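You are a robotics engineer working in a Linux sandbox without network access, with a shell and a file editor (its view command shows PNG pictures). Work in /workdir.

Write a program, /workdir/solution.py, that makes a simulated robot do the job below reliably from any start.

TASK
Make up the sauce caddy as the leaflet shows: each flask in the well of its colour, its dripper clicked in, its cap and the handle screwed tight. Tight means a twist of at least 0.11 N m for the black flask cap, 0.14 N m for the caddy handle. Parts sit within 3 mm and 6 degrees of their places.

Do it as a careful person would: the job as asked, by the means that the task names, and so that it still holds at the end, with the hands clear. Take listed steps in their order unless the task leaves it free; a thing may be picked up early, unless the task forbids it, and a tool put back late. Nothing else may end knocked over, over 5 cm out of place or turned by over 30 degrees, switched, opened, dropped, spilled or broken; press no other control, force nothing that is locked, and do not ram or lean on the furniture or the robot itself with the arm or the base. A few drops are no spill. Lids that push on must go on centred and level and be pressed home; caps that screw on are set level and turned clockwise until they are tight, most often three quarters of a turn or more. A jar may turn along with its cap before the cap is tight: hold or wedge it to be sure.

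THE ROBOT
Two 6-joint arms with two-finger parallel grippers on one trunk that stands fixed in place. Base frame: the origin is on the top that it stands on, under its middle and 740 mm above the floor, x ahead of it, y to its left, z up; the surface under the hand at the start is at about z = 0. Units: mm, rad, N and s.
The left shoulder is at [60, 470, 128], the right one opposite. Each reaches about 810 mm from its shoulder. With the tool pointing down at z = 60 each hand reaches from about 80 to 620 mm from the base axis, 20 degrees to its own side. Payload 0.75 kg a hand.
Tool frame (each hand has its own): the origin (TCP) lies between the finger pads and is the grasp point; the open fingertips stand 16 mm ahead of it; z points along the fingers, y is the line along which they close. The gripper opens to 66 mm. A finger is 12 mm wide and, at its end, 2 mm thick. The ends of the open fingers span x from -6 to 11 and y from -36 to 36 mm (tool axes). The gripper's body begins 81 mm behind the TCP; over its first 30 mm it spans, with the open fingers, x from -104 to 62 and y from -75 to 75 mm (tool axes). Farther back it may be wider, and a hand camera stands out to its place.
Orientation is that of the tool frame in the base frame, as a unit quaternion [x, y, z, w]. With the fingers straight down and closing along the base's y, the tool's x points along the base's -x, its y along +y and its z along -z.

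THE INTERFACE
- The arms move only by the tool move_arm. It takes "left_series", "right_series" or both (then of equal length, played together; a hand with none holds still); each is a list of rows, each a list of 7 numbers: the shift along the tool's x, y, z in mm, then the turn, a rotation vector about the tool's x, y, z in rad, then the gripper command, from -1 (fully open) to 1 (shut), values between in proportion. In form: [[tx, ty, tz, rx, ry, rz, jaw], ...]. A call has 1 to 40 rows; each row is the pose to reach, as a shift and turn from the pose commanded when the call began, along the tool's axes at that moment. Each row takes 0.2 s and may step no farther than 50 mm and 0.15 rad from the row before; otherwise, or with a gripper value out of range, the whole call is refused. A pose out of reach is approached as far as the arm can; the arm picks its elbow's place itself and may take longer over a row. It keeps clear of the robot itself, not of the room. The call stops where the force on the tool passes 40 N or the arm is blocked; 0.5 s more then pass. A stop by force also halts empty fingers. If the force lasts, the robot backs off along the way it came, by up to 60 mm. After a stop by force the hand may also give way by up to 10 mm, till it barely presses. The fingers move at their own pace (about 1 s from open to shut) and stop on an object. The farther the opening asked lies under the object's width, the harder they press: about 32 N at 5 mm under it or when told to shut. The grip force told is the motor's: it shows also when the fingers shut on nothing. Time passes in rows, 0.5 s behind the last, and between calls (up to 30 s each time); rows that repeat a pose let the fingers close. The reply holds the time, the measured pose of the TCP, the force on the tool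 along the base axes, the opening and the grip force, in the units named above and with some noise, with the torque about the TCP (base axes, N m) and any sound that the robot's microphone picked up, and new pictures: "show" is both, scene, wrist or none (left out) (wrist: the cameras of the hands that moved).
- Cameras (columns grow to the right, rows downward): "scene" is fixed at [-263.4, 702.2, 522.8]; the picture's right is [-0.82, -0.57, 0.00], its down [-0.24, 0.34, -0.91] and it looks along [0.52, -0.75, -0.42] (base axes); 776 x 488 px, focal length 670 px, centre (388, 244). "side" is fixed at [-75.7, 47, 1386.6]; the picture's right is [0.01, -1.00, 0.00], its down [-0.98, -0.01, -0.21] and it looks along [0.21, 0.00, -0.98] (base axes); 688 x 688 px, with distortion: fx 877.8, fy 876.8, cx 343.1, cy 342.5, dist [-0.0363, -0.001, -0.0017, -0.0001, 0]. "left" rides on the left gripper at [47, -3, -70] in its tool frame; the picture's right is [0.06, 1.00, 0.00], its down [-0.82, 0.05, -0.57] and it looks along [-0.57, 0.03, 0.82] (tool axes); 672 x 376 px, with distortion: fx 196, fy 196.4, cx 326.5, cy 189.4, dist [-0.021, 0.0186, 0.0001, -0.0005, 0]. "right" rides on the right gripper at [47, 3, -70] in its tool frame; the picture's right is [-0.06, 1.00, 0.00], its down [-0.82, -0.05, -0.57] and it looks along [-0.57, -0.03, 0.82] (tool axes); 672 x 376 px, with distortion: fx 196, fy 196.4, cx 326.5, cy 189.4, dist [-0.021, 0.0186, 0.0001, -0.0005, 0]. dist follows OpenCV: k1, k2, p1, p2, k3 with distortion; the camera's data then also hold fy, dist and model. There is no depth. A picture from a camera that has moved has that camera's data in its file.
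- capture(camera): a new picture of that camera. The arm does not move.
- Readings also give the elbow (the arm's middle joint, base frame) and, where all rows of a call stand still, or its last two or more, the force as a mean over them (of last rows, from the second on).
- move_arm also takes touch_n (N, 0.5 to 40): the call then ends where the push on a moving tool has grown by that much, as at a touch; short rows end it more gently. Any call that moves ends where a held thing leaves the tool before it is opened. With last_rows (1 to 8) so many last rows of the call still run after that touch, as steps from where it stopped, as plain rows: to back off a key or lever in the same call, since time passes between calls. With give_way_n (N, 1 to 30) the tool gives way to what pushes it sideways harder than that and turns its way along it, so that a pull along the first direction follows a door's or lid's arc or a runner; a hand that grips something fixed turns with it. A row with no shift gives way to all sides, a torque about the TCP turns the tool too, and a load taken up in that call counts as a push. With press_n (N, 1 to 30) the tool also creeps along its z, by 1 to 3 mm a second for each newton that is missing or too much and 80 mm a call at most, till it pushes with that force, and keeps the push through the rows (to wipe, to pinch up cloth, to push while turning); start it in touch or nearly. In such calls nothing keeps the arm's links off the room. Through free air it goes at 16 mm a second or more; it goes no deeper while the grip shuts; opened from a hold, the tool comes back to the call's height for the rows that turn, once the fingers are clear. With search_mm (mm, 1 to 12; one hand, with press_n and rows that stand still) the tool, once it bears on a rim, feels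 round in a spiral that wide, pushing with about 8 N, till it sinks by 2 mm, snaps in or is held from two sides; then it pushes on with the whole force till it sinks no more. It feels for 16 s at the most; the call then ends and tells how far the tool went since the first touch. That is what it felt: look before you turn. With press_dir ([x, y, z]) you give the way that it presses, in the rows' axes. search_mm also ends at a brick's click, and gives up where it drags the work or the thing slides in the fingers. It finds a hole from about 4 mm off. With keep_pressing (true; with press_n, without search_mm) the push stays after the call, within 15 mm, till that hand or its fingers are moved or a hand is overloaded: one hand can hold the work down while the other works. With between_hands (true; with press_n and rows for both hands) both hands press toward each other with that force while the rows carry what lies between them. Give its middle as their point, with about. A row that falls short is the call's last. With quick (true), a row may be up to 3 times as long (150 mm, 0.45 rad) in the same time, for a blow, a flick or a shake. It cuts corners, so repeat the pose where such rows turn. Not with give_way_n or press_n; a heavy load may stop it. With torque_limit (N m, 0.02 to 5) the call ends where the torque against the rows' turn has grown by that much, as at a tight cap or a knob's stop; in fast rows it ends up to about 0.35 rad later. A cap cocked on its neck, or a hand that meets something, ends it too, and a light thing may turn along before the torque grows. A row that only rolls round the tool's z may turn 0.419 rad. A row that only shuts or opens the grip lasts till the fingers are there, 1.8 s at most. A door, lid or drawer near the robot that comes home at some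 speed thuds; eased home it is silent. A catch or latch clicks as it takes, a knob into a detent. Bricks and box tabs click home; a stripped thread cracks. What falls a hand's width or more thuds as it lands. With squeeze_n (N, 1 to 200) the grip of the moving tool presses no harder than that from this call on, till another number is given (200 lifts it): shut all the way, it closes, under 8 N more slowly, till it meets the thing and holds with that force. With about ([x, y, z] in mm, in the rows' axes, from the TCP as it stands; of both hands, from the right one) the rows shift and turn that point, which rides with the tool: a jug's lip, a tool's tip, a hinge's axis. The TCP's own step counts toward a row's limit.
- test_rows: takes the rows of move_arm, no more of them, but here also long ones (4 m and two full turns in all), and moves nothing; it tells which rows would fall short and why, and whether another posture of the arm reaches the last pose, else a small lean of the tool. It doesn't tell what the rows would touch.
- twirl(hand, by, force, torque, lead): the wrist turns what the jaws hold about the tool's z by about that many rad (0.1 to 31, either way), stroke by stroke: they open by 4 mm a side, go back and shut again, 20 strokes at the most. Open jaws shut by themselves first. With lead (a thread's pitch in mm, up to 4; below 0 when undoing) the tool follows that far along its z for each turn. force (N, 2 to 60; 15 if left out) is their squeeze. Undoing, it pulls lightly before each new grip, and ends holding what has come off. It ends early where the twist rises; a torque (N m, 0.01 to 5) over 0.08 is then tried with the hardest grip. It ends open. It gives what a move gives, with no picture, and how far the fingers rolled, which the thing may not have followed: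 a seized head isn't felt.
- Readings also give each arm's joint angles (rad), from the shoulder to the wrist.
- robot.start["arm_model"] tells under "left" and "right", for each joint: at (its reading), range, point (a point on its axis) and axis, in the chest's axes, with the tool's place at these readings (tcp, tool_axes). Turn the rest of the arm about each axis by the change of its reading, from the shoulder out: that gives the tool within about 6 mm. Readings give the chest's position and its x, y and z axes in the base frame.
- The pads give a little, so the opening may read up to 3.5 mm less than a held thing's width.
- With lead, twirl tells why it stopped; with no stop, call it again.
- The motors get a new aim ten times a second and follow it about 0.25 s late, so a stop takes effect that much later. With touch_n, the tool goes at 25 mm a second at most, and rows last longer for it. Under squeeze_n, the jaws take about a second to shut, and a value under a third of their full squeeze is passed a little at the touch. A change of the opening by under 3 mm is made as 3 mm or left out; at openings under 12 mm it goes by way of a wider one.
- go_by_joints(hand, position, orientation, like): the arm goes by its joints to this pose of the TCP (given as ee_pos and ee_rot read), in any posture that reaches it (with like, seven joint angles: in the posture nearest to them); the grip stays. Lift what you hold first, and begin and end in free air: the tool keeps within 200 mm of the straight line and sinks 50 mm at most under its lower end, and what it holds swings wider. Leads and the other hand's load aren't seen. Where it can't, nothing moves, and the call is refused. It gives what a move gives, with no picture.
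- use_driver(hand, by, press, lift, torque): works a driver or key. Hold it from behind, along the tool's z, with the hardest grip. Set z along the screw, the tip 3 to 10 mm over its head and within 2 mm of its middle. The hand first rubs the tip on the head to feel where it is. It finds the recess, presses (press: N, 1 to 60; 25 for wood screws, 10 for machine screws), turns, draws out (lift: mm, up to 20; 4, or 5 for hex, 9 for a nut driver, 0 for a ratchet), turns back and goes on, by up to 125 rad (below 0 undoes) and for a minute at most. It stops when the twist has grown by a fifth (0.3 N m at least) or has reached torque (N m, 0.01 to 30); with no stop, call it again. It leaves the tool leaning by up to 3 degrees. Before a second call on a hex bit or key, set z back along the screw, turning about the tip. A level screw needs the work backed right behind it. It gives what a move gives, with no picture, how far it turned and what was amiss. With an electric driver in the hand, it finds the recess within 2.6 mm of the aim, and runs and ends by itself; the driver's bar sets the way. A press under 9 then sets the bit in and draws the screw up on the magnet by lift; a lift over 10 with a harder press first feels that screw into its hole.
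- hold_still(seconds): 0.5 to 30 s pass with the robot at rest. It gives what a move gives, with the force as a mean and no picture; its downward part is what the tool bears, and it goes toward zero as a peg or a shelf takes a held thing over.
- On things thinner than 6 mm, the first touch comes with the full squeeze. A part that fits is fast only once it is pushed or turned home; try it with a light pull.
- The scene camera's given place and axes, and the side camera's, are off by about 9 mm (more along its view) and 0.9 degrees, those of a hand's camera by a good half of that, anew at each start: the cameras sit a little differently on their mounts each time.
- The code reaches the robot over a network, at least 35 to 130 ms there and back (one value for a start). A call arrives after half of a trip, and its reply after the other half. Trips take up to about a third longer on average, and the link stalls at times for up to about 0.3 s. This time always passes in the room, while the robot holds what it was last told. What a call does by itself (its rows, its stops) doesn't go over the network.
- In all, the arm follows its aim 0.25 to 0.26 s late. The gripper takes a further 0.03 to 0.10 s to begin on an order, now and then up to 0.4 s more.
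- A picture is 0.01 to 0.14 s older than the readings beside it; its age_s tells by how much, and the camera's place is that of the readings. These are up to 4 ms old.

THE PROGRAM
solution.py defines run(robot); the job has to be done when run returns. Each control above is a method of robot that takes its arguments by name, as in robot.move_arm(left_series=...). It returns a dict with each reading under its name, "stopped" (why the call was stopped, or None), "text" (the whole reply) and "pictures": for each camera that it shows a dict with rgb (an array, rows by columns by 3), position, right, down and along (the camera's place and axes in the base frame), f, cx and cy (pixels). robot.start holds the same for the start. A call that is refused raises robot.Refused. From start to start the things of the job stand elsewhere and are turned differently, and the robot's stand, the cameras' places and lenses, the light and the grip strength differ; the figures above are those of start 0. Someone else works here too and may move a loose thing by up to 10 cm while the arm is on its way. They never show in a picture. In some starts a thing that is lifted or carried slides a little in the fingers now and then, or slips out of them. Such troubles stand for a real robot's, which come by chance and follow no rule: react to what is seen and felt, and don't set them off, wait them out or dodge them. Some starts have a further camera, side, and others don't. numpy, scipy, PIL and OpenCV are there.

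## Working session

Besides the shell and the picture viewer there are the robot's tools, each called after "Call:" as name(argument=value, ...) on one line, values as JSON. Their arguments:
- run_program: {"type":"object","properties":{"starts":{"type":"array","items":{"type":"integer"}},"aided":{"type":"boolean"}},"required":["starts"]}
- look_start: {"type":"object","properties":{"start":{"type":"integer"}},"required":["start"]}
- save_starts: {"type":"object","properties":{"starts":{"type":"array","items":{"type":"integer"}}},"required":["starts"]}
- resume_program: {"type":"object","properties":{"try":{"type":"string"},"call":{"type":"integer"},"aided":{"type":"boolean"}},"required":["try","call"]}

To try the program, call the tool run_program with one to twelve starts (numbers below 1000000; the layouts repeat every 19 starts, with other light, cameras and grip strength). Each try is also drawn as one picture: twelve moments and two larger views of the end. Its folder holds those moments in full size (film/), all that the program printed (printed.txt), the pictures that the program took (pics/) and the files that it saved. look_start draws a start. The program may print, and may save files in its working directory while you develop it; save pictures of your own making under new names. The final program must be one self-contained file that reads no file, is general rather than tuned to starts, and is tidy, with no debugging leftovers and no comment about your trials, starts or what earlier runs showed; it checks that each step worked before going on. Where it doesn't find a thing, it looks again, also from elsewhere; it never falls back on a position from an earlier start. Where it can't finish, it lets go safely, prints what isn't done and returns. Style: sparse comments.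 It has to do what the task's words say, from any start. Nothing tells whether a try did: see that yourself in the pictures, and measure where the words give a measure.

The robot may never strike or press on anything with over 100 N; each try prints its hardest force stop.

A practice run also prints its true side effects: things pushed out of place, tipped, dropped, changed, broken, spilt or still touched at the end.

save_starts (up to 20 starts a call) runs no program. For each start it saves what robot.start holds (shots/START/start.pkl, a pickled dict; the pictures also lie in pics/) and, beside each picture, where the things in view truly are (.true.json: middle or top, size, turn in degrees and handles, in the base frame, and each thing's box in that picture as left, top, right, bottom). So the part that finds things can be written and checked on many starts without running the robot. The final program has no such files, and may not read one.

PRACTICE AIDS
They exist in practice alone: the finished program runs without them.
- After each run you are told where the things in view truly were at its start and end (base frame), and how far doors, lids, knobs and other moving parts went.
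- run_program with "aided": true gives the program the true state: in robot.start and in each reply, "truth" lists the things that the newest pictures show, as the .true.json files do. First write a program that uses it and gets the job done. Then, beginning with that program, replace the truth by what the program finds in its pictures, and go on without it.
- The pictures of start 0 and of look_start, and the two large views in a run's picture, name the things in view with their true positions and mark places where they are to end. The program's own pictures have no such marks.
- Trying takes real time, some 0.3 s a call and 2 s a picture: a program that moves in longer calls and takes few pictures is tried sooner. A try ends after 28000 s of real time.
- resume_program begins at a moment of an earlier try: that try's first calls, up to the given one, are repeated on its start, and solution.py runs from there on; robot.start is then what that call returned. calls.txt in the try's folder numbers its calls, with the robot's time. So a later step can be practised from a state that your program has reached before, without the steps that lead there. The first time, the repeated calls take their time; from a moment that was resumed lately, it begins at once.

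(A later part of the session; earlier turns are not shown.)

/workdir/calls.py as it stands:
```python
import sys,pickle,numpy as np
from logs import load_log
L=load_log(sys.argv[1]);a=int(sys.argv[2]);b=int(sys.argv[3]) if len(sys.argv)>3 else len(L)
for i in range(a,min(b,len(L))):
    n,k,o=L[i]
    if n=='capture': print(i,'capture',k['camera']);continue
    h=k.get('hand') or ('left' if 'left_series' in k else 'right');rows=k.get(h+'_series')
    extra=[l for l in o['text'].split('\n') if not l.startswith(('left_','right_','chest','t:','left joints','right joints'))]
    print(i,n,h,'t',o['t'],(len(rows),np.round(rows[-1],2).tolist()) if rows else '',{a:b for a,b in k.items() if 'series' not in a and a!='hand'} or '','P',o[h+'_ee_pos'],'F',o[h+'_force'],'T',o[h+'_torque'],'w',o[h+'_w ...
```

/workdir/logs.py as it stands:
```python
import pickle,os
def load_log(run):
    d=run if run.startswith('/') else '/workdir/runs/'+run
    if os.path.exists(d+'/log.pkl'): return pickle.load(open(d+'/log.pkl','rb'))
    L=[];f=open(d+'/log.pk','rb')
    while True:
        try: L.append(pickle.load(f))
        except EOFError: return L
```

Call:
run_program(starts=[38,42,49,46], aided=true)

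```text
start 38: the program ran to its end; ended at 337 s after 216 calls; force stops 0; side effects: none; picture: runs/023_start38/film.png
truly, at the start (base frame, mm): sauce caddy middle [281.0, 52.0, 20.0], turned -85.0 degrees; red sauce flask middle [241.0, 180.0, 62.0], turned 144.0 degrees; yellow sauce flask middle [357.0, 323.0, 62.0], turned -52.0 degrees; green sauce flask middle [122.0, 262.0, 62.0], turned -52.0 degrees; brown sauce flask middle [172.0, 355.0, 62.0], turned -129.0 degrees; white dripper middle [295.0, -119.0, 34.0], turned -92.0 degrees; black flask cap middle [139.0, -217.0, 16.0], turned 78.0 degrees; white dripper middle [294.0, -161.0, 34.0], turned -92.0 degrees; black flask cap middle [470.0, -184.0, 16.0], turned 75.0 degrees; white dripper middle [293.0, -203.0, 34.0], turned -92.0 degrees; black flask cap middle [382.0, -307.0, 16.0], turned 177.0 degrees; white dripper middle [292.0, -245.0, 34.0], turned -92.0 degrees; black flask cap middle [218.0, -293.0, 16.0], turned -160.0 degrees; caddy handle middle [140.0, -72.0, 10.0], turned 1.0 degrees; dripper holder middle [293.0, -203.0, 15.0], turned -92.0 degrees; leaflet middle [598.0, 141.0, 133.0], turned -86.0 degrees
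truly, at the end (base frame, mm): sauce caddy middle [281.0, 52.0, 20.0], turned -85.0 degrees; red sauce flask middle [315.0, 91.0, 70.0], turned 95.0 degrees; yellow sauce flask middle [321.0, 17.0, 70.0], turned -85.0 degrees; green sauce flask middle [241.0, 86.0, 70.0], turned -85.0 degrees; brown sauce flask middle [247.0, 11.0, 70.0], turned -85.0 degrees; white dripper middle [315.0, 91.0, 136.0], turned -84.0 degrees; black flask cap middle [139.0, -217.0, 16.0], turned 78.0 degrees; white dripper middle [640.0, 420.0, 9.0], turned 81.0 degrees; black flask cap middle [470.0, -184.0, 16.0], turned 75.0 degrees; white dripper middle [293.0, -203.0, 34.0], turned -91.0 degrees; black flask cap middle [382.0, -307.0, 16.0], turned 177.0 degrees; white dripper middle [292.0, -245.0, 34.0], turned -91.0 degrees; black flask cap middle [218.0, -293.0, 16.0], turned -160.0 degrees; caddy handle middle [140.0, -72.0, 10.0], turned 1.0 degrees; dripper holder middle [293.0, -203.0, 15.0], turned -91.0 degrees; leaflet middle [598.0, 141.0, 133.0], turned -86.0 degrees
216 the dripper did not click in
Traceback (most recent call last):
  File "solution.py", line 1598, in run
    try: print('missing',c.work())
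                         ~~~~~~^^
  File "solution.py", line 1535, in work
    failures = 0 if self.attempt(step, [part for part in parts if part not in self.done]) else failures + 1
                    ~~~~~~~~~~~~^^^^^^^^^^^^^^^^^^^^^^^^^^^^^^^^^^^^^^^^^^^^^^^^^^^^^^^^^
  File "solution.py", line 1573, in attempt
    try: step(*a);s.say('OK',step.__name__);ok=True
         ~~~~^^^^
  File "solution.py", line 1464, in click_dripper
    arm, dripper, flask, seat = self.fetch(drippers)
                                ~~~~~~~~~~^^^^^^^^^^
  File "solution.py", line 1435, in fetch
    costs = np.array([[min(plan[0], 1e3) for plan in row] for row in plans])
ValueError: setting an array element with a sequence. The requested array has an inhomogeneous shape after 1 dimensions. The detected shape was (3,) + inhomogeneous part.
cpu 21 calls 216

start 42: the program ran to its end; ended at 1495 s after 921 calls; force stops 0; side effects: none; picture: runs/023_start42/film.png
truly, at the start (base frame, mm): sauce caddy middle [292.0, 14.0, 20.0], turned -85.0 degrees; red sauce flask middle [149.0, 93.0, 62.0], turned 70.0 degrees; yellow sauce flask middle [314.0, 299.0, 62.0], turned 70.0 degrees; green sauce flask middle [304.0, 205.0, 62.0], turned 20.0 degrees; brown sauce flask middle [101.0, 273.0, 62.0], turned -109.0 degrees; white dripper middle [286.0, -112.0, 34.0], turned -86.0 degrees; black flask cap middle [146.0, -97.0, 16.0], turned -178.0 degrees; white dripper middle [289.0, -154.0, 34.0], turned -86.0 degrees; black flask cap middle [136.0, -343.0, 16.0], turned -32.0 degrees; white dripper middle [292.0, -196.0, 34.0], turned -86.0 degrees; black flask cap middle [450.0, -382.0, 16.0], turned -43.0 degrees; white dripper middle [295.0, -238.0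, 34.0], turned -86.0 degrees; black flask cap middle [64.0, -267.0, 16.0], turned 110.0 degrees; caddy handle middle [379.0, -238.0, 10.0], turned 179.0 degrees; leaflet middle [500.0, 109.0, 133.0], turned -86.0 degrees; dripper holder middle [292.0, -196.0, 15.0], turned -86.0 degrees
truly, at the end (base frame, mm): sauce caddy middle [293.0, -184.0, 20.0], turned -38.0 degrees; red sauce flask middle [287.0, -132.0, 70.0], turned 139.0 degrees; yellow sauce flask middle [345.0, -178.0, 70.0], turned 49.0 degrees; green sauce flask middle [240.0, -190.0, 70.0], turned 51.0 degrees; brown sauce flask middle [299.0, -236.0, 70.0], turned -41.0 degrees; white dripper middle [240.0, -190.0, 136.0], turned -39.0 degrees; black flask cap middle [287.0, -132.0, 135.0], turned -121.0 degrees; white dripper middle [287.0, -132.0, 136.0], turned -26.0 degrees; black flask cap middle [345.0, -178.0, 135.0], turned 121.0 degrees; white dripper middle [299.0, -236.0, 136.0], turned -25.0 degrees; black flask cap middle [299.0, -236.0, 135.0], turned 44.0 degrees; white dripper middle [345.0, -178.0, 136.0], turned -102.0 degrees; black flask cap middle [240.0, -190.0, 135.0], turned 132.0 degrees; caddy handle middle [293.0, -184.0, 120.0], turned 63.0 degrees; dripper holder middle [343.0, -382.0, 15.0], turned -89.0 degrees
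462 row 1 steps farther than a row can; nothing moved
504 the cap was not where it had been
619 row 1 steps farther than a row can; nothing moved
629 row 1 steps farther than a row can; nothing moved
712 the cap was not where it had been
749 row 1 steps farther than a row can; nothing moved
776 the cap was not where it had been
891 the handle was not where it had been
917 the handle was not where it had been
gave up
cpu 74 calls 917

start 49: the program ran to its end; ended at 282 s after 173 calls; force stops 0; side effects: none; picture: runs/023_start49/film.png
truly, at the start (base frame, mm): sauce caddy middle [204.0, 17.0, 20.0], turned 0.0 degrees; red sauce flask middle [240.0, 367.0, 62.0], turned 157.0 degrees; yellow sauce flask middle [387.0, 142.0, 62.0], turned 110.0 degrees; green sauce flask middle [469.0, 242.0, 62.0], turned 136.0 degrees; brown sauce flask middle [252.0, 229.0, 62.0], turned -157.0 degrees; white dripper middle [314.0, -106.0, 34.0], turned -92.0 degrees; black flask cap middle [436.0, -224.0, 16.0], turned -69.0 degrees; white dripper middle [313.0, -148.0, 34.0], turned -92.0 degrees; black flask cap middle [134.0, -338.0, 16.0], turned 42.0 degrees; white dripper middle [312.0, -190.0, 34.0], turned -92.0 degrees; black flask cap middle [308.0, -401.0, 16.0], turned 0.0 degrees; white dripper middle [311.0, -232.0, 34.0], turned -92.0 degrees; black flask cap middle [352.0, -33.0, 16.0], turned -138.0 degrees; caddy handle middle [162.0, -204.0, 10.0], turned 174.0 degrees; dripper holder middle [312.0, -190.0, 15.0], turned -92.0 degrees; leaflet middle [596.0, -49.0, 133.0], turned -93.0 degrees
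truly, at the end (base frame, mm): sauce caddy middle [204.0, 17.0, 20.0], turned 0.0 degrees; red sauce flask middle [167.0, 53.0, 70.0], turned 90.0 degrees; yellow sauce flask middle [241.0, 54.0, 70.0], turned 90.0 degrees; green sauce flask middle [168.0, -21.0, 70.0], turned -179.0 degrees; brown sauce flask middle [241.0, -20.0, 70.0], turned -89.0 degrees; white dripper middle [252.0, 397.0, 12.0], turned -54.0 degrees; white dripper middle [313.0, -149.0, 34.0], turned -92.0 degrees; black flask cap middle [134.0, -338.0, 16.0], turned 42.0 degrees; white dripper middle [312.0, -191.0, 34.0], turned -92.0 degrees; black flask cap middle [308.0, -401.0, 16.0], turned 0.0 degrees; white dripper middle [311.0, -233.0, 34.0], turned -92.0 degrees; black flask cap middle [352.0, -33.0, 16.0], turned -138.0 degrees; caddy handle middle [162.0, -204.0, 10.0], turned 174.0 degrees; dripper holder middle [312.0, -191.0, 15.0], turned -92.0 degrees; leaflet middle [596.0, -49.0, 133.0], turned -93.0 degrees
173 the dripper did not click in
Traceback (most recent call last):
  File "solution.py", line 1598, in run
    try: print('missing',c.work())
                         ~~~~~~^^
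  File "solution.py", line 1535, in work
    failures = 0 if self.attempt(step, [part for part in parts if part not in self.done]) else failures + 1
                    ~~~~~~~~~~~~^^^^^^^^^^^^^^^^^^^^^^^^^^^^^^^^^^^^^^^^^^^^^^^^^^^^^^^^^
  File "solution.py", line 1573, in attempt
    try: step(*a);s.say('OK',step.__name__);ok=True
         ~~~~^^^^
  File "solution.py", line 1464, in click_dripper
    arm, dripper, flask, seat = self.fetch(drippers)
                                ~~~~~~~~~~^^^^^^^^^^
  File "solution.py", line 1435, in fetch
    costs = np.array([[min(plan[0], 1e3) for plan in row] for row in plans])
ValueError: setting an array element with a sequence. The requested array has an inhomogeneous shape after 1 dimensions. The detected shape was (4,) + inhomogeneous part.
cpu 20 calls 173

start 46: the program ran to its end; ended at 1451 s after 941 calls; force stops 0; side effects: none; picture: runs/023_start46/film.png
truly, at the start (base frame, mm): sauce caddy middle [314.0, -30.0, 20.0], turned -10.0 degrees; red sauce flask middle [233.0, 200.0, 62.0], turned 143.0 degrees; yellow sauce flask middle [283.0, 313.0, 62.0], turned -144.0 degrees; green sauce flask middle [252.0, 97.0, 62.0], turned 74.0 degrees; brown sauce flask middle [77.0, 139.0, 62.0], turned -108.0 degrees; white dripper middle [270.0, -171.0, 34.0], turned -90.0 degrees; black flask cap middle [189.0, -342.0, 16.0], turned -147.0 degrees; white dripper middle [270.0, -213.0, 34.0], turned -90.0 degrees; black flask cap middle [382.0, -246.0, 16.0], turned 13.0 degrees; white dripper middle [270.0, -255.0, 34.0], turned -90.0 degrees; black flask cap middle [187.0, -203.0, 16.0], turned 155.0 degrees; white dripper middle [270.0, -297.0, 34.0], turned -90.0 degrees;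 black flask cap middle [223.0, -417.0, 16.0], turned -155.0 degrees; caddy handle middle [13.0, -150.0, 10.0], turned -116.0 degrees; dripper holder middle [270.0, -255.0, 15.0], turned -90.0 degrees
truly, at the end (base frame, mm): sauce caddy middle [314.0, -31.0, 20.0], turned -11.0 degrees; red sauce flask middle [284.0, 13.0, 70.0], turned 79.0 degrees; yellow sauce flask middle [357.0, -1.0, 70.0], turned 166.0 degrees; green sauce flask middle [271.0, -60.0, 70.0], turned 79.0 degrees; brown sauce flask middle [343.0, -74.0, 70.0], turned -103.0 degrees; white dripper middle [357.0, -1.0, 136.0], turned -88.0 degrees; black flask cap middle [343.0, -74.0, 135.0], turned -133.0 degrees; white dripper middle [271.0, -60.0, 136.0], turned -85.0 degrees; black flask cap middle [357.0, -1.0, 135.0], turned 39.0 degrees; white dripper middle [343.0, -74.0, 136.0], turned -88.0 degrees; black flask cap middle [284.0, 13.0, 135.0], turned 133.0 degrees; white dripper middle [284.0, 13.0, 136.0], turned -72.0 degrees; black flask cap middle [271.0, -60.0, 135.0], turned -121.0 degrees; caddy handle middle [314.0, -31.0, 120.0], turned -180.0 degrees; dripper holder middle [267.0, -256.0, 15.0], turned -89.0 degrees
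462 row 1 steps farther than a row can; nothing moved
487 row 1 steps farther than a row can; nothing moved
688 row 1 steps farther than a row can; nothing moved
734 no place to put the handle down
734 the handle cannot be brought to its place in this grip
860 the handle was not where it had been
886 the handle was not where it had been
912 the handle was not where it had been
938 the handle was not where it had been
gave up
cpu 60 calls 938
```

```bash
cd /workdir; grep -v find runs/023_start38/say.txt | tail -42 | cut -c1-260; echo; grep -v find runs/023_start49/say.txt | tail -22 | cut -c1-260
```

```text
172 267s       look 0.74 drippe n76 0.74 su0 [-0.1 -0.   0.1]
176 273s mate dripper 1 [ 0.17 -0.39  4.68] [-0.28 -0.8  -4.92] [0.4 0.1 2.7]
179 278s !! None heard: snap
179 278s press 18 [-0.56  1.53 -4.17] [-0.9  0.6 14.7] True None
183 284s       look 0.77 caddy n207 0.70 su2 [ 0.1 -0.5 -0.2] | red fl n131 0.82 su3 [0.3 0.9 0.1] | yellow n80 0.84 su0 [-0.1  0.  -0. ] | green  n76 0.76 su1 [-0.1 -0.2  0.1] | brown  n145 0.76 su0 [ 0.   0.1 -0. ] | drippe n104 0.82 su0 [ 0.1 -0.3 -0.1]
183 284s confirm dripper [ 0.07 -0.23 -0.09] 0.127
183 284s OK click_dripper
183 284s fetch dripper green flask 12.329 ('right', np.float64(20.0))
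187 293s       look 0.94 caddy n65 0.92 su1 [-0.2 -0.5  1. ] | yellow n20 1.00 su0 [ 0. -0.  0.]
187 293s       look 0.83 holder n311 0.80 su2 [-0.1  0.2 -0.1] | drippe n151 0.90 su2 [-0.9  0.3 -0.1] | drippe n97 0.80 su1 [-0.2 -0.2 -0.1]
189 295s       look 0.88 caddy n44 0.91 su0 [ 0.1 -0.   0.1] | yellow n22 0.82 su0 [ 0.  0. -0.]
189 295s       look 0.78 holder n256 0.78 su1 [-0.  -0.1  0. ] | drippe n158 0.76 su1 [-0.1  0.2  0. ] | drippe n24 1.00 su1 [0.  0.3 0.1] | drippe n98 0.79 su0 [-0.1  0.  -0. ]
193 300s       look 0.78 drippe n65 0.78 su0 [-0.1  0.   0. ]
195 302s       look 1.00 caddy n31 1.00 su0 [-0.1  0.1  0.2]
195 302s       look 0.55 drippe n65 0.55 su0 [ 0.1 -0.   0.1]
197 306s       look 0.74 caddy n212 0.74 su1 [-0.6  0.3 -0.2] | red fl n159 0.73 su1 [ 0.1 -0.1  0.2] | yellow n143 0.82 su6 [ 0.  -0.   0.7] | brown  n37 0.70 su0 [-0. -0.  0.] | drippe n73 0.78 su1 [ 0.2  0.  -0.2] | green  n146 0.64 su0 [-0.1  0.1  0.1]
197 306s       look 0.62 drippe n66 0.62 su1 [ 0.2 -0.1 -0.1]
199 308s       look 0.74 caddy n235 0.71 su1 [-0.   0.1 -0.2] | red fl n169 0.75 su0 [ 0.  -0.   0.1] | yellow n145 0.77 su3 [0.1 0.  0.4] | brown  n25 0.84 su0 [-0. -0. -0.] | drippe n57 0.79 su0 [0.  0.1 0.1] | green  n147 0.69 su0 [-0.1 -0.   0.1]
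199 308s       look 0.77 SLACK 5.0 drippe n105 0.77 su12 [15.5 -9.5 -9.5]
205 317s mate dripper 0 [-0.24 -0.52  4.06] [ 0.07  1.25 -2.24] [0.8 1.1 3.1]
206 319s mate dripper 0 [-0.24 -0.52  4.06] [-0.05  1.15 -6.04] [-0.1 -0.4  1.2]
212 330s press 33 [ -1.37  -1.92 -14.31] [ 0.1  1.8 20.3] False None
214 335s !! None heard: thud
216 337s       look 0.72 caddy n95 0.74 su1 [ 0.3 -0.2 -0.1] | red fl n181 0.75 su1 [0.2 0.  0.1] | green  n102 0.66 su3 [-0.1  0.9  0.1] | drippe n84 0.82 su0 [ 0.  -0.  -0.1] | drippe n115 0.63 su1 [-0.2 -0.1 -1.7]
216 337s confirm dripper [-0.14  0.11 -1.7 ] 0.303
216 337s TROUBLE click_dripper the dripper did not click in < click_dripper:1470
Traceback (most recent call last):
  File "solution.py", line 1598, in run
    try: print('missing',c.work())
                         ~~~~~~^^
  File "solution.py", line 1535, in work
    failures = 0 if self.attempt(step, [part for part in parts if part not in self.done]) else failures + 1
                    ~~~~~~~~~~~~^^^^^^^^^^^^^^^^^^^^^^^^^^^^^^^^^^^^^^^^^^^^^^^^^^^^^^^^^
  File "solution.py", line 1573, in attempt
    try: step(*a);s.say('OK',step.__name__);ok=True
         ~~~~^^^^
  File "solution.py", line 1464, in click_dripper
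    arm, dripper, flask, seat = self.fetch(drippers)
                                ~~~~~~~~~~^^^^^^^^^^
  File "solution.py", line 1435, in fetch
    costs = np.array([[min(plan[0], 1e3) for plan in row] for row in plans])
ValueError: setting an array element with a sequence. The requested array has an inhomogeneous shape after 1 dimensions. The detected shape was (3,) + inhomogeneous part.

163 265s mate dripper 0 [-0.01  0.27  4.68] [ 0.73  1.3  -9.97] [2.9 9.8 0.7]
169 276s press 33 [-0.68 -1.57 -9.21] [-3.3 -5.4 22.6] False None
171 280s !! None heard: thud
173 282s       look 0.70 caddy n126 0.70 su0 [ 0.1 -0.1 -0.3] | red fl n138 0.70 su1 [0.2 0.  0.4] | yellow n127 0.76 su1 [ 0.2 -0.4  0. ] | drippe n117 0.65 su0 [ 0.2  0.2 -0.2]
173 282s confirm dripper [ 0.19 -0.16 -0.21] 0.169
173 282s TROUBLE click_dripper the dripper did not click in < click_dripper:1470
Traceback (most recent call last):
  File "solution.py", line 1598, in run
    try: print('missing',c.work())
                         ~~~~~~^^
  File "solution.py", line 1535, in work
    failures = 0 if self.attempt(step, [part for part in parts if part not in self.done]) else failures + 1
                    ~~~~~~~~~~~~^^^^^^^^^^^^^^^^^^^^^^^^^^^^^^^^^^^^^^^^^^^^^^^^^^^^^^^^^
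  File "solution.py", line 1573, in attempt
    try: step(*a);s.say('OK',step.__name__);ok=True
         ~~~~^^^^
  File "solution.py", line 1464, in click_dripper
    arm, dripper, flask, seat = self.fetch(drippers)
                                ~~~~~~~~~~^^^^^^^^^^
  File "solution.py", line 1435, in fetch
    costs = np.array([[min(plan[0], 1e3) for plan in row] for row in plans])
ValueError: setting an array element with a sequence. The requested array has an inhomogeneous shape after 1 dimensions. The detected shape was (4,) + inhomogeneous part.
```

View /workdir/runs/023_start42/film.png

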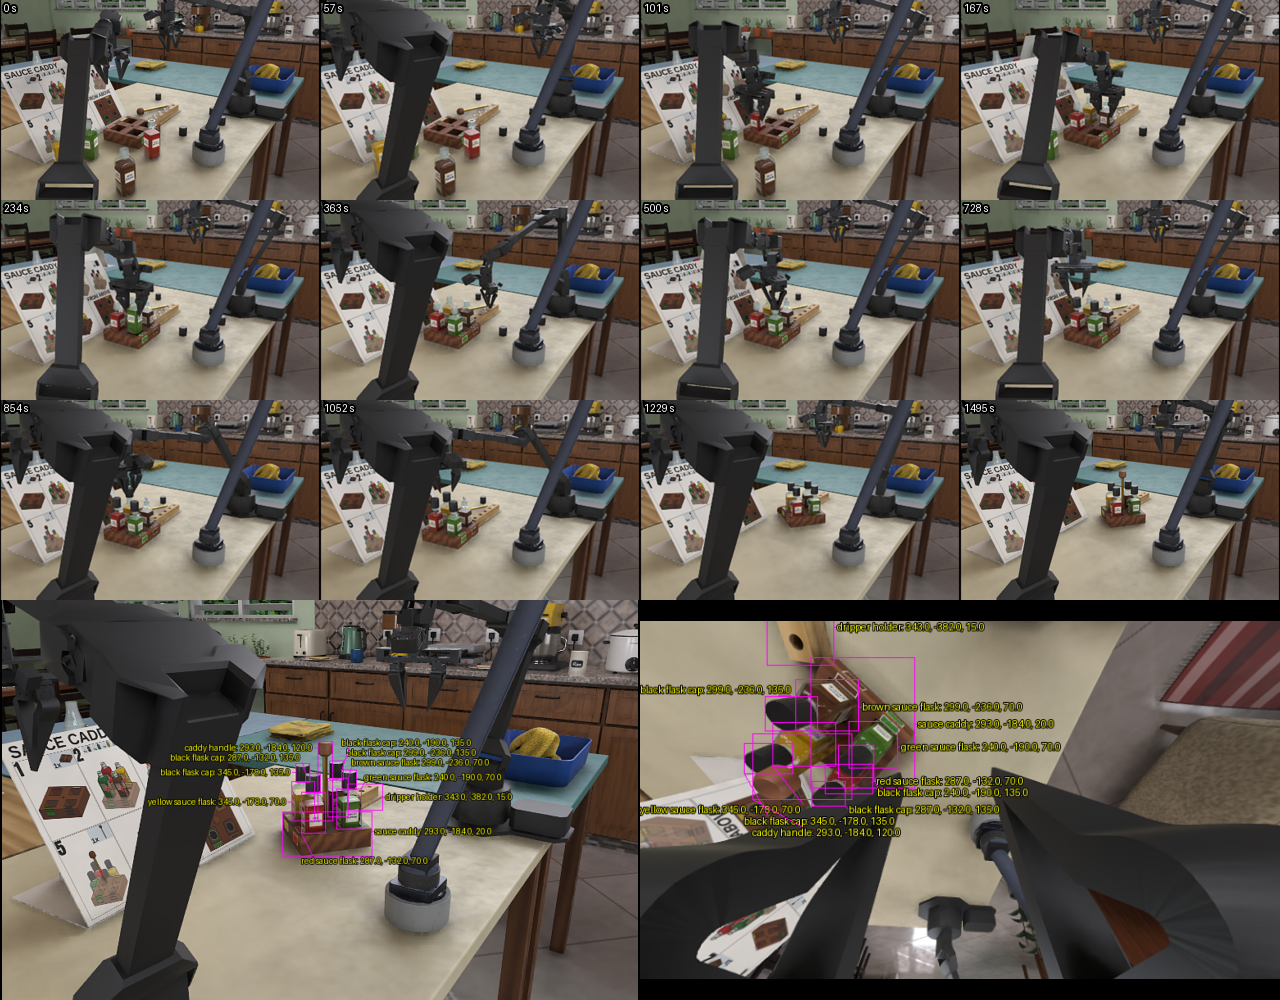

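```bash
cd /workdir && grep -v find runs/023_start49/say.txt | tail -36 | head -16 | cut -c1-260; python - <<'EOF'
import cv2,numpy as np,glob
def mont(run,calls,out,crop=(150,0,520,376),s=1.3):
    fs=sorted(glob.glob('/workdir/runs/%s/pics/*.png'%run));ims=[]
    for c in calls:
        f=[x for x in fs if int(x.split('/')[-1].split('_')[0])==c+1][0]
        im=cv2.imread(f)[crop[1]:crop[3],crop[0]:crop[2]];im=cv2.resize(im,None,fx=s,fy=s,interpolation=cv2.INTER_CUBIC);cv2.putText(im,str(c),(5,20),0,.7,(0,255,255),2);ims.append(im)
    while len(ims)%3: ims.append(0*ims[0])
    cv2.imwrite(out,np.vstack([np.hstack(ims[i:i+3]) for i in range(0,len(ims),3)]))
mont('023_start38',[193,195,197,199,216],'/tmp/m.png')
EOF
ls runs/023_start49/pics | tail -20 | grep png
```

```text
142 232s OK place_flask
142 232s fetch dripper yellow flask 9.75 ('right', np.float64(10.000000000000028))
146 243s       look 0.84 caddy n267 0.87 su2 [-0.4  0.1  1.2] | green  n59 0.78 su0 [ 0.1 -0.1  0.1] | brown  n71 0.80 su1 [-0.1  0.1  0.1]
146 243s       look 0.75 holder n259 0.61 su0 [ 0.1  0.  -0. ] | drippe n160 0.90 su4 [-0.9 -0.  -0.2] | drippe n117 0.85 su0 [-0.2 -0.1 -0. ]
148 245s       look 0.95 caddy n202 0.95 su0 [ 0.1  0.1 -0.1]
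148 245s       look 0.85 holder n298 0.85 su1 [ 0.1 -0.1 -0.1] | drippe n165 0.92 su0 [-0.1 -0.1 -0.1] | drippe n124 0.78 su0 [-0.1 -0.  -0. ]
153 250s       look 0.99 caddy n144 0.99 su1 [0.2 0.2 0.2]
153 250s       look 0.80 drippe n82 0.80 su0 [-0.1 -0.   0. ]
155 253s       look 0.84 caddy n300 0.85 su0 [ 0.  -0.2 -0.1] | green  n61 0.82 su1 [-0.1  0.1  0. ] | brown  n57 0.77 su1 [-0.1  0.1 -0. ]
155 253s       look 0.81 drippe n83 0.81 su0 [ 0.1 -0.   0.1]
157 256s       look 0.72 caddy n153 0.69 su0 [ 0.4 -0.6 -0.2] | red fl n192 0.72 su2 [ 0.2 -0.1  0.2] | yellow n145 0.77 su1 [-0.1 -0.3  0. ]
157 256s       look 0.69 drippe n81 0.69 su1 [-0.1  0.1  0.1]
159 258s       look 0.70 caddy n167 0.68 su0 [-0.1  0.1 -0.1] | red fl n214 0.72 su1 [ 0.2 -0.   0.2] | brown  n10 0.50 su0 [-0.1 -0.   0. ] | yellow n152 0.70 su0 [-0.  -0.   0.1]
159 258s       look 0.85 SLACK 5.0 drippe n93 0.85 su8 [  6.8  -3.1 -17.4]
163 265s mate dripper 0 [-0.01  0.27  4.68] [ 0.73  1.3  -9.97] [2.9 9.8 0.7]
169 276s press 33 [-0.68 -1.57 -9.21] [-3.3 -5.4 22.6] False None
149_left.png
158_left.png
169_left.png
174_right.png
176_right.png
181_right.png
184_right.png
186_right.png
188_right.png
204_right.pngTraceback (most recent call last):
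  File "<stdin>", line 9, in <module>
  File "<stdin>", line 5, in mont
IndexError: list index out of range
```

View /tmp/m.png

```text
The path /tmp/m.png does not exist. Please provide a valid path.
```

```bash
cd /workdir && cat > see.py <<'EOF'
import sys,cv2,numpy as np
from logs import load_log
def tile(ims,out,cols=3):
    cols=min(cols,len(ims))
    while len(ims)%cols: ims.append(0*ims[0])
    cv2.imwrite(out,np.vstack([np.hstack(ims[i:i+cols]) for i in range(0,len(ims),cols)]))
if __name__=='__main__':
    a=sys.argv[1:];crop=(150,0,520,376);s=1.2;cols=3
    if a[0].startswith('c='): v=list(map(float,a.pop(0)[2:].split(',')));crop=list(map(int,v[:4]));s=v[4];cols=int(v[5]) if len(v)>5 else 3
    ims=[]
    for x in a:
        if '_' in x: L=load_log(x);continue
        c=int(x)
        while L[c][0]!='capture': c-=1
        im=list(L[c][2]['pictures'].values())[0]['rgb'][crop[1]:crop[3],crop[0]:crop[2],::-1];im=cv2.resize(im,None,fx=s,fy=s,interpolation=cv2.INTER_CUBIC);cv2.putText(im,str(c),(5,20),0,.7,(0,255,255),2);ims.append(im)
    tile(ims,'/tmp/m.png',cols)
EOF
python see.py 023_start38 195 197 199 023_start49 155 157 159
```

```text
(no output)
```

View /tmp/m.png

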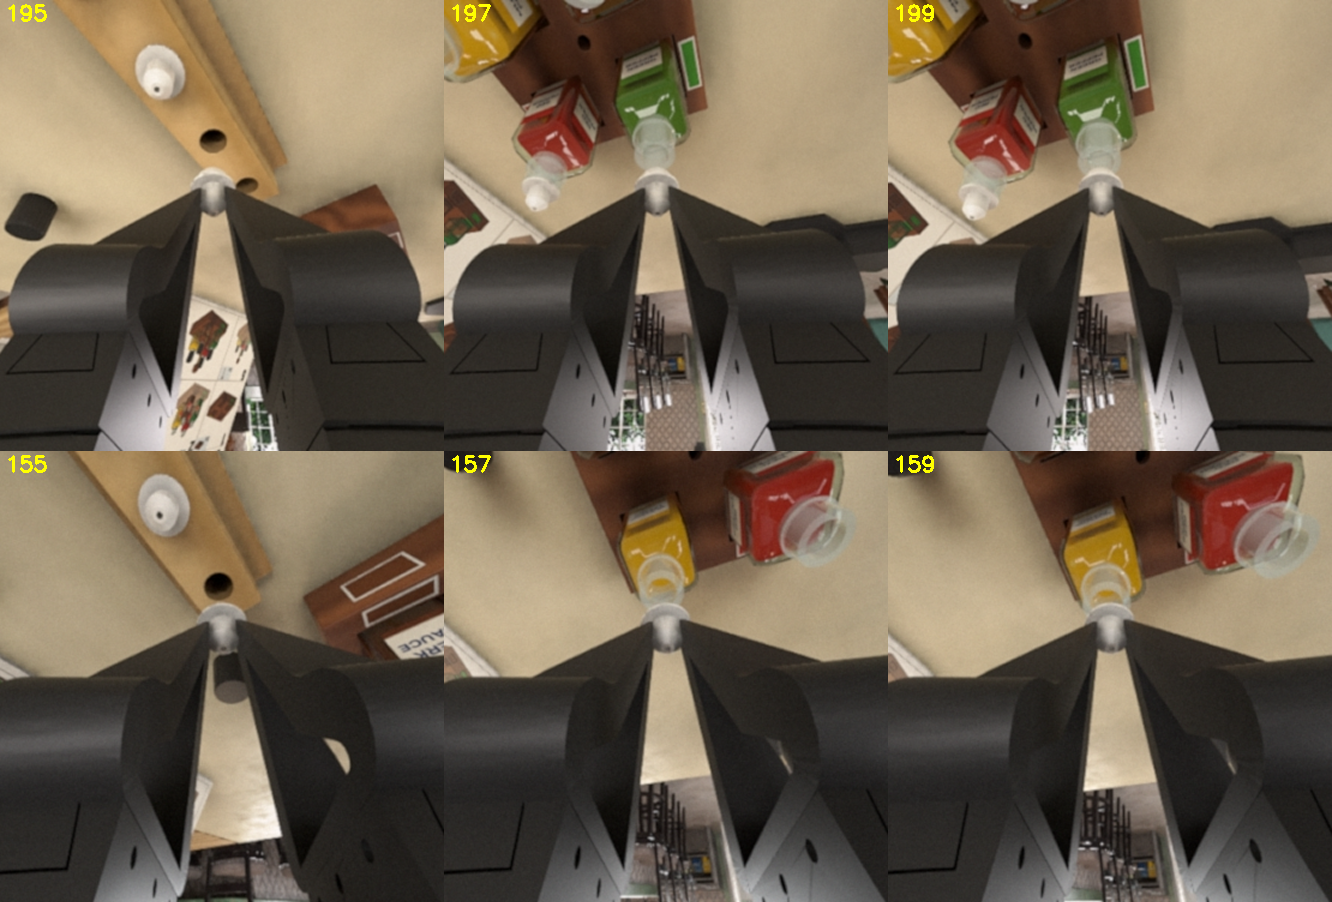

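```bash
cd /workdir && grep -v -E 'find|look' runs/023_start42/say.txt | sed 's/np.float64//' | awk '$1>=250 && $1<=520' | cut -c1-150
```

```text
253 390s !! None heard: snap
253 390s press 28 [-0.21 -1.1  -4.03] [ 1.1  1.9 23.8] True None
257 396s confirm dripper [-1.24  0.43 -0.26] 0.268
257 396s OK click_dripper
257 396s fetch dripper brown flask 5.326 ('right', (0.0))
273 418s mate dripper 0 [ 0.2  -0.13  3.02] [1.48 2.71 2.36] [ 0.1  2.7 11.3]
281 427s mate dripper 1 [ 0.07 -0.04  2.36] [-0.5  0.1 -3.6] [5.6 9.6 3.7]
285 434s !! None heard: snap
285 434s press 23 [-0.28 -0.47 -2.33] [ 1.1  2.  20.9] True None
289 440s confirm dripper [0.14 0.22 0.14] 0.199
289 440s OK click_dripper
289 440s fetch cap green flask 3.778 ('right', (10.000000000000028))
309 469s mate cap 0 [1.41 1.48 5.51] [0.23 1.04 1.27] [ 4.6 10.   7.5]
317 478s mate cap 1 [-0.41 -0.77  2.28] [ 0.24  1.04 -6.09] [ 3.6 11.4  5.4]
321 483s confirm cap [-0.09  0.36 -0.34] 0.684
321 483s strokes cap left 0.0 34
332 506s    turn 5 4 0.13 27.0 [-3.5  8.4 -4.2] [-0.45  0.81 -0.71] None
333 508s    turn 9 8 0.14 27.0 [-3.2  6.1 -4.2] [-0.35  0.8  -0.73] None
334 509s    turn 13 12 0.14 26.7 [-2.8  5.9 -4. ] [-0.27  1.07 -0.64] None
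335 510s    turn 17 16 0.09 26.7 [-1.4  4.7 -2.6] [ 0.21  0.67 -0.11] None
336 512s    turn 21 20 0.15 26.7 [ 0.6 -0.4  0.8] [ 0.71  0.44 -0.03] None
337 513s    turn 25 24 0.12 26.7 [ 4.5 -7.9  2.3] [ 0.76  0.31 -0.61] None
338 514s    turn 29 28 0.13 26.7 [ 3.6 -8.  -1.8] [ 0.89  0.1  -0.53] None
339 516s    turn 33 32 0.12 26.7 [ 4.6 -8.8  0.3] [ 0.75 -0.32 -0.54] None
340 518s  stroke 32 0.0 0.13 [ -0.11  -0.18 116.19]
346 531s    turn 5 36 0.11 26.7 [-4.4  7.6 -0.2] [-0.19 -0.48 -0.53] None
347 533s    turn 9 40 0.11 26.4 [-3.2  7.1  0.7] [-0.07 -0.18 -0.32] None
348 534s    turn 13 44 0.12 26.4 [-4.3  7.5 -0.4] [ 0.62  0.09 -0.13] None
349 536s    turn 17 48 0.08 26.4 [-1.5  4.2 -0.4] [ 0.79 -0.32 -0.  ] None
350 537s    turn 21 52 0.13 26.4 [ 3.1 -5.3  5.6] [ 0.87 -0.76 -0.1 ] None
351 538s    turn 25 56 0.13 26.4 [ 1.4 -5.2  0.4] [ 0.44 -0.37 -0.1 ] None
352 540s    turn 29 60 0.07 26.4 [ 3.5 -6.9  0.7] [ 0.67 -0.18 -0.03] None
353 541s    turn 33 64 0.1 26.4 [ 0.4 -2.5  0.5] [ 0.34 -0.5   0.17] None
354 542s  stroke 64 0.0 0.12 [ -0.02  -0.19 114.67]
361 558s    turn 5 68 0.1 27.9 [-3.4  7.9 -4. ] [ 0.96  0.86 -0.34] None
362 559s    turn 9 72 0.09 27.9 [-0.6  4.7 -4.1] [ 0.87  0.48 -0.25] None
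363 560s    turn 13 76 0.1 27.9 [-3.5  9.  -4.6] [ 1.04  0.35 -0.27] None
364 562s    turn 17 80 0.08 27.9 [-2.5  6.9 -3.4] [ 1.22 -0.44 -0.3 ] None
365 563s    turn 21 84 0.14 27.9 [-0.6 -0.4 -1.9] [ 0.37 -1.52 -1.98] None
366 565s    turn 25 88 0.13 27.9 [ 4.2 -7.2  0.5] [-0.58 -1.73 -2.39] None
367 566s    turn 29 92 0.13 27.9 [ 2.  -3.5 -3. ] [-1.34 -0.84 -2.33] None
368 567s    turn 33 96 0.26 27.9 [ 1.3 -1.9 -4.1] [-1.76 -0.25 -2.06] None
369 569s  stroke 96 0.0 0.12 [ -0.03  -0.18 112.4 ]
374 582s    turn 5 100 0.07 27.0 [-4.2  7.4  0.3] [-0.61 -0.36  1.  ] None
375 584s    turn 9 104 0.25 25.4 [-5.1  9.7  0.3] [-5.66 -0.24  1.86] None
376 585s    turn 10 105 0.36 24.5 [-5.1  8.2  4.9] [-6.13  0.3   2.31] None
377 586s    turn 11 106 0.52 23.9 [-2.4  3.3  7.3] [-6.2   0.03  3.  ] None
378 588s  stroke 106 0.257 0.12 [ -0.07  -0.12 111.92]
380 590s screwed [  0.5    0.07 112.57] 0.379
380 590s OK screw_cap
380 590s fetch cap red flask 3.249 ('left', (10.000000000000028))
398 616s mate cap 0 [-0.51  0.29  2.59] [ 1.36 -3.32 -0.29] [ 1.2 -3.7  9.1]
402 621s mate cap 1 [-0.55 -0.25  2.7 ] [ 2.31 -3.05  1.18] [ 1.3 -4.2 10.3]
407 627s mate cap 2 [-0.41 -0.09  3.51] [ 0.76 -0.88 -5.28] [-2.4  1.2  4.8]
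411 632s confirm cap [-0.09 -0.12  0.64] 0.817
411 632s strokes cap left 0.0 34
420 647s    turn 5 4 0.14 27.9 [-2.6  4.7 -0.3] [-0.37 -0.57  1.35] None
421 648s    turn 9 8 0.13 27.9 [-5.3  7.   0.1] [-0.35 -0.27  1.33] None
422 650s    turn 13 12 0.1 27.9 [-5.7  7.3  0.1] [0.03 0.01 1.22] None
423 651s    turn 17 16 0.11 27.9 [-0.9  0.8  2.2] [ 0.3  -0.6   1.41] None
424 652s    turn 21 20 0.12 27.9 [-0.6  2.4  1. ] [ 0.21 -0.25  1.62] None
425 654s    turn 25 24 0.1 27.9 [ 3.8 -6.1  0.9] [-0.34 -0.66  1.63] None
426 655s    turn 29 28 0.11 27.9 [-1.2  1.1  0. ] [-0.7  -0.08  1.32] None
427 657s    turn 33 32 0.13 27.9 [-0.1  0.2 -0.7] [-0.62 -0.29  1.33] None
428 658s  stroke 32 0.0 0.11 [ -0.08  -0.11 116.23]
435 673s    turn 5 36 0.12 27.9 [-6.6  9.6 -1.9] [ 0.32  0.29 -0.27] None
436 674s    turn 9 40 0.08 27.9 [-2.1  3.7 -1.1] [ 0.74  0.1  -0.27] None
437 676s    turn 13 44 0.14 27.9 [-1.9  4.3 -1.2] [ 0.92  0.36 -0.16] None
438 677s    turn 17 48 0.12 27.6 [ 0.5 -0.9  2.6] [ 1.09 -0.14  0.16] None
439 678s    turn 21 52 0.14 27.6 [ 0.9 -0.7  0.8] [ 0.5   0.31 -0.24] None
440 680s    turn 25 56 0.13 27.6 [ 4.6 -6.4  0.7] [ 0.16  0.39 -0.25] None
441 681s    turn 29 60 0.11 27.6 [ 5.4 -8.9  1.5] [-0.22  0.58 -0.15] None
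442 683s    turn 33 64 0.12 27.6 [ 3.7 -5.5  1.6] [-0.24  0.27 -0.07] None
443 684s  stroke 64 0.0 0.12 [ -0.08   0.01 114.11]
448 697s    turn 5 68 0.11 26.0 [-1.7  1.8 -0.3] [0.05 0.69 0.91] None
449 698s    turn 9 72 0.09 26.0 [-1.9  3.6  1. ] [0.65 0.19 1.09] None
450 699s    turn 13 76 0.13 26.0 [-6.5  9.2 -0.6] [0.72 0.04 1.11] None
451 701s    turn 17 80 0.13 26.0 [-1.8  3.8  0.1] [ 0.6  -0.05  1.19] None
452 702s    turn 21 84 0.11 26.0 [ 2.5 -2.8  1.9] [ 0.29 -0.2   1.3 ] None
453 704s    turn 25 88 0.15 26.0 [ 4.  -6.7  2.3] [-0.66 -0.42  1.4 ] None
454 705s    turn 29 92 0.12 26.0 [ 4.9 -6.8  1.3] [-0.83 -0.23  1.26] None
455 706s    turn 33 96 0.32 26.0 [ 1.9 -4.2 -0.1] [-0.33  0.27  1.44] None
456 708s  stroke 96 0.0 0.12 [ -0.03   0.18 111.93]
462 722s TROUBLE screw_cap row 1 steps farther than a row can; nothing moved < screw_cap:1482 screw:1382 follow:631 send:617 call:1559 call:68 _answer
462 722s strokes cap left 0.0 34
472 742s    turn 5 4 0.48 26.0 [-3.3  2.  -1.4] [-0.4  -0.29 -0.54] None
473 743s    turn 6 5 0.48 27.0 [-8.4  7.8  0. ] [-1.37 -0.96 -0.1 ] None
474 744s    turn 7 6 0.47 27.6 [-6.4  5.3 -1. ] [-2.54 -1.44 -0.15] None
475 746s  stroke 6 0.367 0.11 [ -0.11   0.06 111.9 ]
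477 747s screwed [  0.05   0.05 112.08] 0.232
477 747s OK screw_cap
477 747s fetch cap yellow flask 2.144 ('right', (0.0))
504 792s TROUBLE screw_cap the cap was not where it had been < screw_cap:1477 fetch:1442 take:1174 need:1160
504 792s fetch cap yellow flask 2.16 ('right', (0.0))
```

```bash
cd /workdir && sed 's/np.float64//' runs/023_start42/say.txt | awk '($1>=477 && $1<=512)' | cut -c1-230; python calls.py 023_start42 456 463 | cut -c1-250;  grep -v -E 'find|look|turn' runs/023_start42/say.txt | sed 's/np.float64//' | awk '$1>520' | cut -c1-150
```

```text
477 747s       look 0.74 caddy n259 0.76 su1 [ 0.  -0.4 -0.4] | red fl n90 0.69 su2 [ 0.1  0.6 -0.1] | yellow n192 0.76 su1 [-0.1 -0.1  0.2] | green  n38 0.74 su10 [-0.3  0.4  0.6] | brown  n14 1.00 su3 [-0.3 -0.1  0. ] | drippe n
477 747s screwed [  0.05   0.05 112.08] 0.232
477 747s OK screw_cap
477 747s fetch cap yellow flask 2.144 ('right', (0.0))
481 756s       look 0.00 cap n71 0.00 su0 [ 0. -0.  0.]
482 756s       look 0.00 cap n71 0.00 su0 [ 0. -0.  0.]
504 792s    find cap [ 398. -354.] 0.89
504 792s TROUBLE screw_cap the cap was not where it had been < screw_cap:1477 fetch:1442 take:1174 need:1160
504 792s fetch cap yellow flask 2.16 ('right', (0.0))
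507 797s       look 0.85 caddy n136 0.84 su2 [0.2 1.4 1. ] | brown  n33 0.88 su2 [-0.   0.3  0.2]
507 797s       look 0.94 cap n69 0.94 su0 [-0.2 -0.3  0. ]
509 799s       look 1.00 caddy n34 1.00 su1 [0.3 0.8 0. ]
509 799s       look 0.86 cap n95 0.86 su1 [0.1 0.2 0.2]
512 802s       look 1.00 caddy n20 1.00 su0 [-0.  -0.1 -0.1]
512 802s       look 0.97 cap n62 0.97 su0 [-0.2 -0.2  0.2]
456 move_arm left t 708.1 (1, [0.0, 0.0, 0.0, 0.0, 0.0, 0.0, -0.33])  P [328.0, 60.9, 140.9] F [0.1, 0.6, 0.4] T [0.01, 0.02, -0.05] w 44.0 0.1  
457 move_arm left t 715.8 (35, [3.83, -2.95, -0.25, 0.0, -0.0, 1.95, -0.33])  P [330.9, 61.9, 140.1] F [3.6, -5.4, 0.1] T [-0.06, -0.06, -0.12] w 44.0 0.1  
458 capture left
459 move_arm left t 717.8 (6, [1.94, -1.32, 5.28, -0.02, 0.0, 0.14, -0.33])  P [328.8, 60.3, 142.5] F [-6.5, 8.3, -2.9] T [-0.05, -0.05, 0.06] w 44.0 0.1  
460 move_arm left t 719.0 (3, [-2.44, 1.84, -3.25, 0.02, -0.0, -0.01, -0.33])  P [330.1, 61.3, 137.1] F [6.9, -9.1, 2.1] T [0.05, 0.08, -0.06] w 44.0 0.0  
461 move_arm left t 720.2 (3, [2.92, -0.46, -7.2, 0.0, 0.01, -0.0, -0.33])  P [329.4, 62.3, 140.4] F [0.3, -0.6, -4.2] T [-0.07, -0.02, -0.09] w 44.0 0.1  
462 move_arm left t 721.6 (1, [0.0, 0.0, 0.0, 0.0, 0.0, 0.0, 1.0]) {'squeeze_n': 21} P [329.8, 62.0, 142.8] F [-0.2, -0.4, 0.3] T [-0.12, 0.04, 0.0] w 27.9 19.2  
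524 821s mate cap 0 [1.35 0.93 2.75] [1.01 2.04 1.1 ] [5.5 8.8 3.8]
525 823s mate cap 0 [1.35 0.93 2.75] [1.02 2.39 0.95] [1.7 3.1 8.7]
530 828s mate cap 1 [ 0.45 -0.34  3.56] [ 1.22  1.54 -0.52] [7.9 9.6 7.1]
538 838s mate cap 2 [2.03 0.53 3.62] [1.53 1.07 1.2 ] [ 8.3 11.1  5.3]
539 840s mate cap 2 [2.03 0.53 3.62] [ 1.3   1.25 -0.51] [ 5.1  5.6 12.7]
544 847s mate cap 3 [-0.26  0.02  2.88] [ 0.26  1.68 -0.5 ] [6.4 9.5 6.2]
552 857s mate cap 4 [-0.67 -1.2   3.06] [-0.71  1.26 -0.17] [ 6.2 10.2  6.8]
560 867s mate cap 5 [ 0.14 -0.56  4.21] [ 1.92  0.5  -0.53] [5.  8.7 4.4]
561 869s mate cap 5 [ 0.14 -0.56  4.21] [ 1.88  0.91 -0.64] [ 2.8  6.2 12.7]
569 879s mate cap 6 [-0.36 -0.26  3.43] [ 1.26  1.38 -0.67] [-1.9 -3.2  3.9]
570 881s mate cap 6 [-0.36 -0.26  3.43] [ 1.82  1.75 -0.57] [ 5.2  5.9 12.6]
575 888s mate cap 7 [-1.01 -1.19  4.42] [-0.08  0.25 -6.25] [ 6.3 10.3  3.1]
579 892s confirm cap [ 0.26 -0.34 -1.4 ] 1.589
579 892s strokes cap right 0.0 34
598 924s  stroke 32 0.0 0.09 [  0.12  -0.16 115.75]
613 950s  stroke 64 0.0 0.09 [  0.11  -0.17 114.13]
619 963s TROUBLE screw_cap row 1 steps farther than a row can; nothing moved < screw_cap:1482 screw:1382 follow:631 send:617 call:1559 call:68 _answer
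619 963s OK tidy_up
619 963s strokes cap right 0.0 34
629 984s TROUBLE screw_cap row 1 steps farther than a row can; nothing moved < screw_cap:1482 screw:1382 follow:631 send:617 call:1559 call:68 _answer
629 984s strokes cap right 0.0 34
647 1014s  stroke 32 0.0 0.085 [  0.14  -0.33 112.  ]
657 1034s  stroke 44 0.0 0.09 [  0.08  -0.32 111.48]
667 1050s  stroke 50 0.227 0.09 [  0.17  -0.31 111.83]
669 1052s screwed [  0.02  -0.1  112.15] 1.362
669 1052s OK screw_cap
669 1052s fetch cap brown flask 0.438 ('right', (0.0))
685 1077s mate cap 0 [0.28 0.11 3.39] [ 0.02 -0.65 -7.07] [3.  6.1 4.4]
712 1120s TROUBLE screw_cap the cap was not where it had been < screw_cap:1481 confirm:1449 need:1160
712 1120s strokes cap right 0.0 34
730 1149s  stroke 32 0.0 0.08 [  0.27  -0.28 117.06]
743 1172s  stroke 64 0.0 0.08 [ -0.01  -0.23 114.48]
749 1186s TROUBLE screw_cap row 1 steps farther than a row can; nothing moved < screw_cap:1482 screw:1382 follow:631 send:617 call:1559 call:68 _answe
749 1186s OK tidy_up
749 1186s strokes cap right 0.0 34
776 1240s TROUBLE screw_cap the cap was not where it had been < screw_cap:1482 screw:1367 need:1160
776 1240s strokes cap right 0.0 34
797 1285s  stroke 32 0.0 0.12 [ -0.32  -0.6  112.8 ]
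805 1301s  stroke 38 0.263 0.11 [ -0.12  -0.67 112.52]
807 1303s screwed [  0.26  -0.82 113.08] 0.3
807 1303s OK screw_cap
864 1410s mate handle 0 [0.09 2.79 4.38] [-0.7  -0.79 -5.21] [-1.3  0.9  4.8]
891 1452s TROUBLE screw_handle the handle was not where it had been < screw_handle:1502 confirm:1449 need:1160
891 1452s strokes handle right 0.0 34
917 1495s TROUBLE screw_handle the handle was not where it had been < screw_handle:1503 screw:1367 need:1160
```

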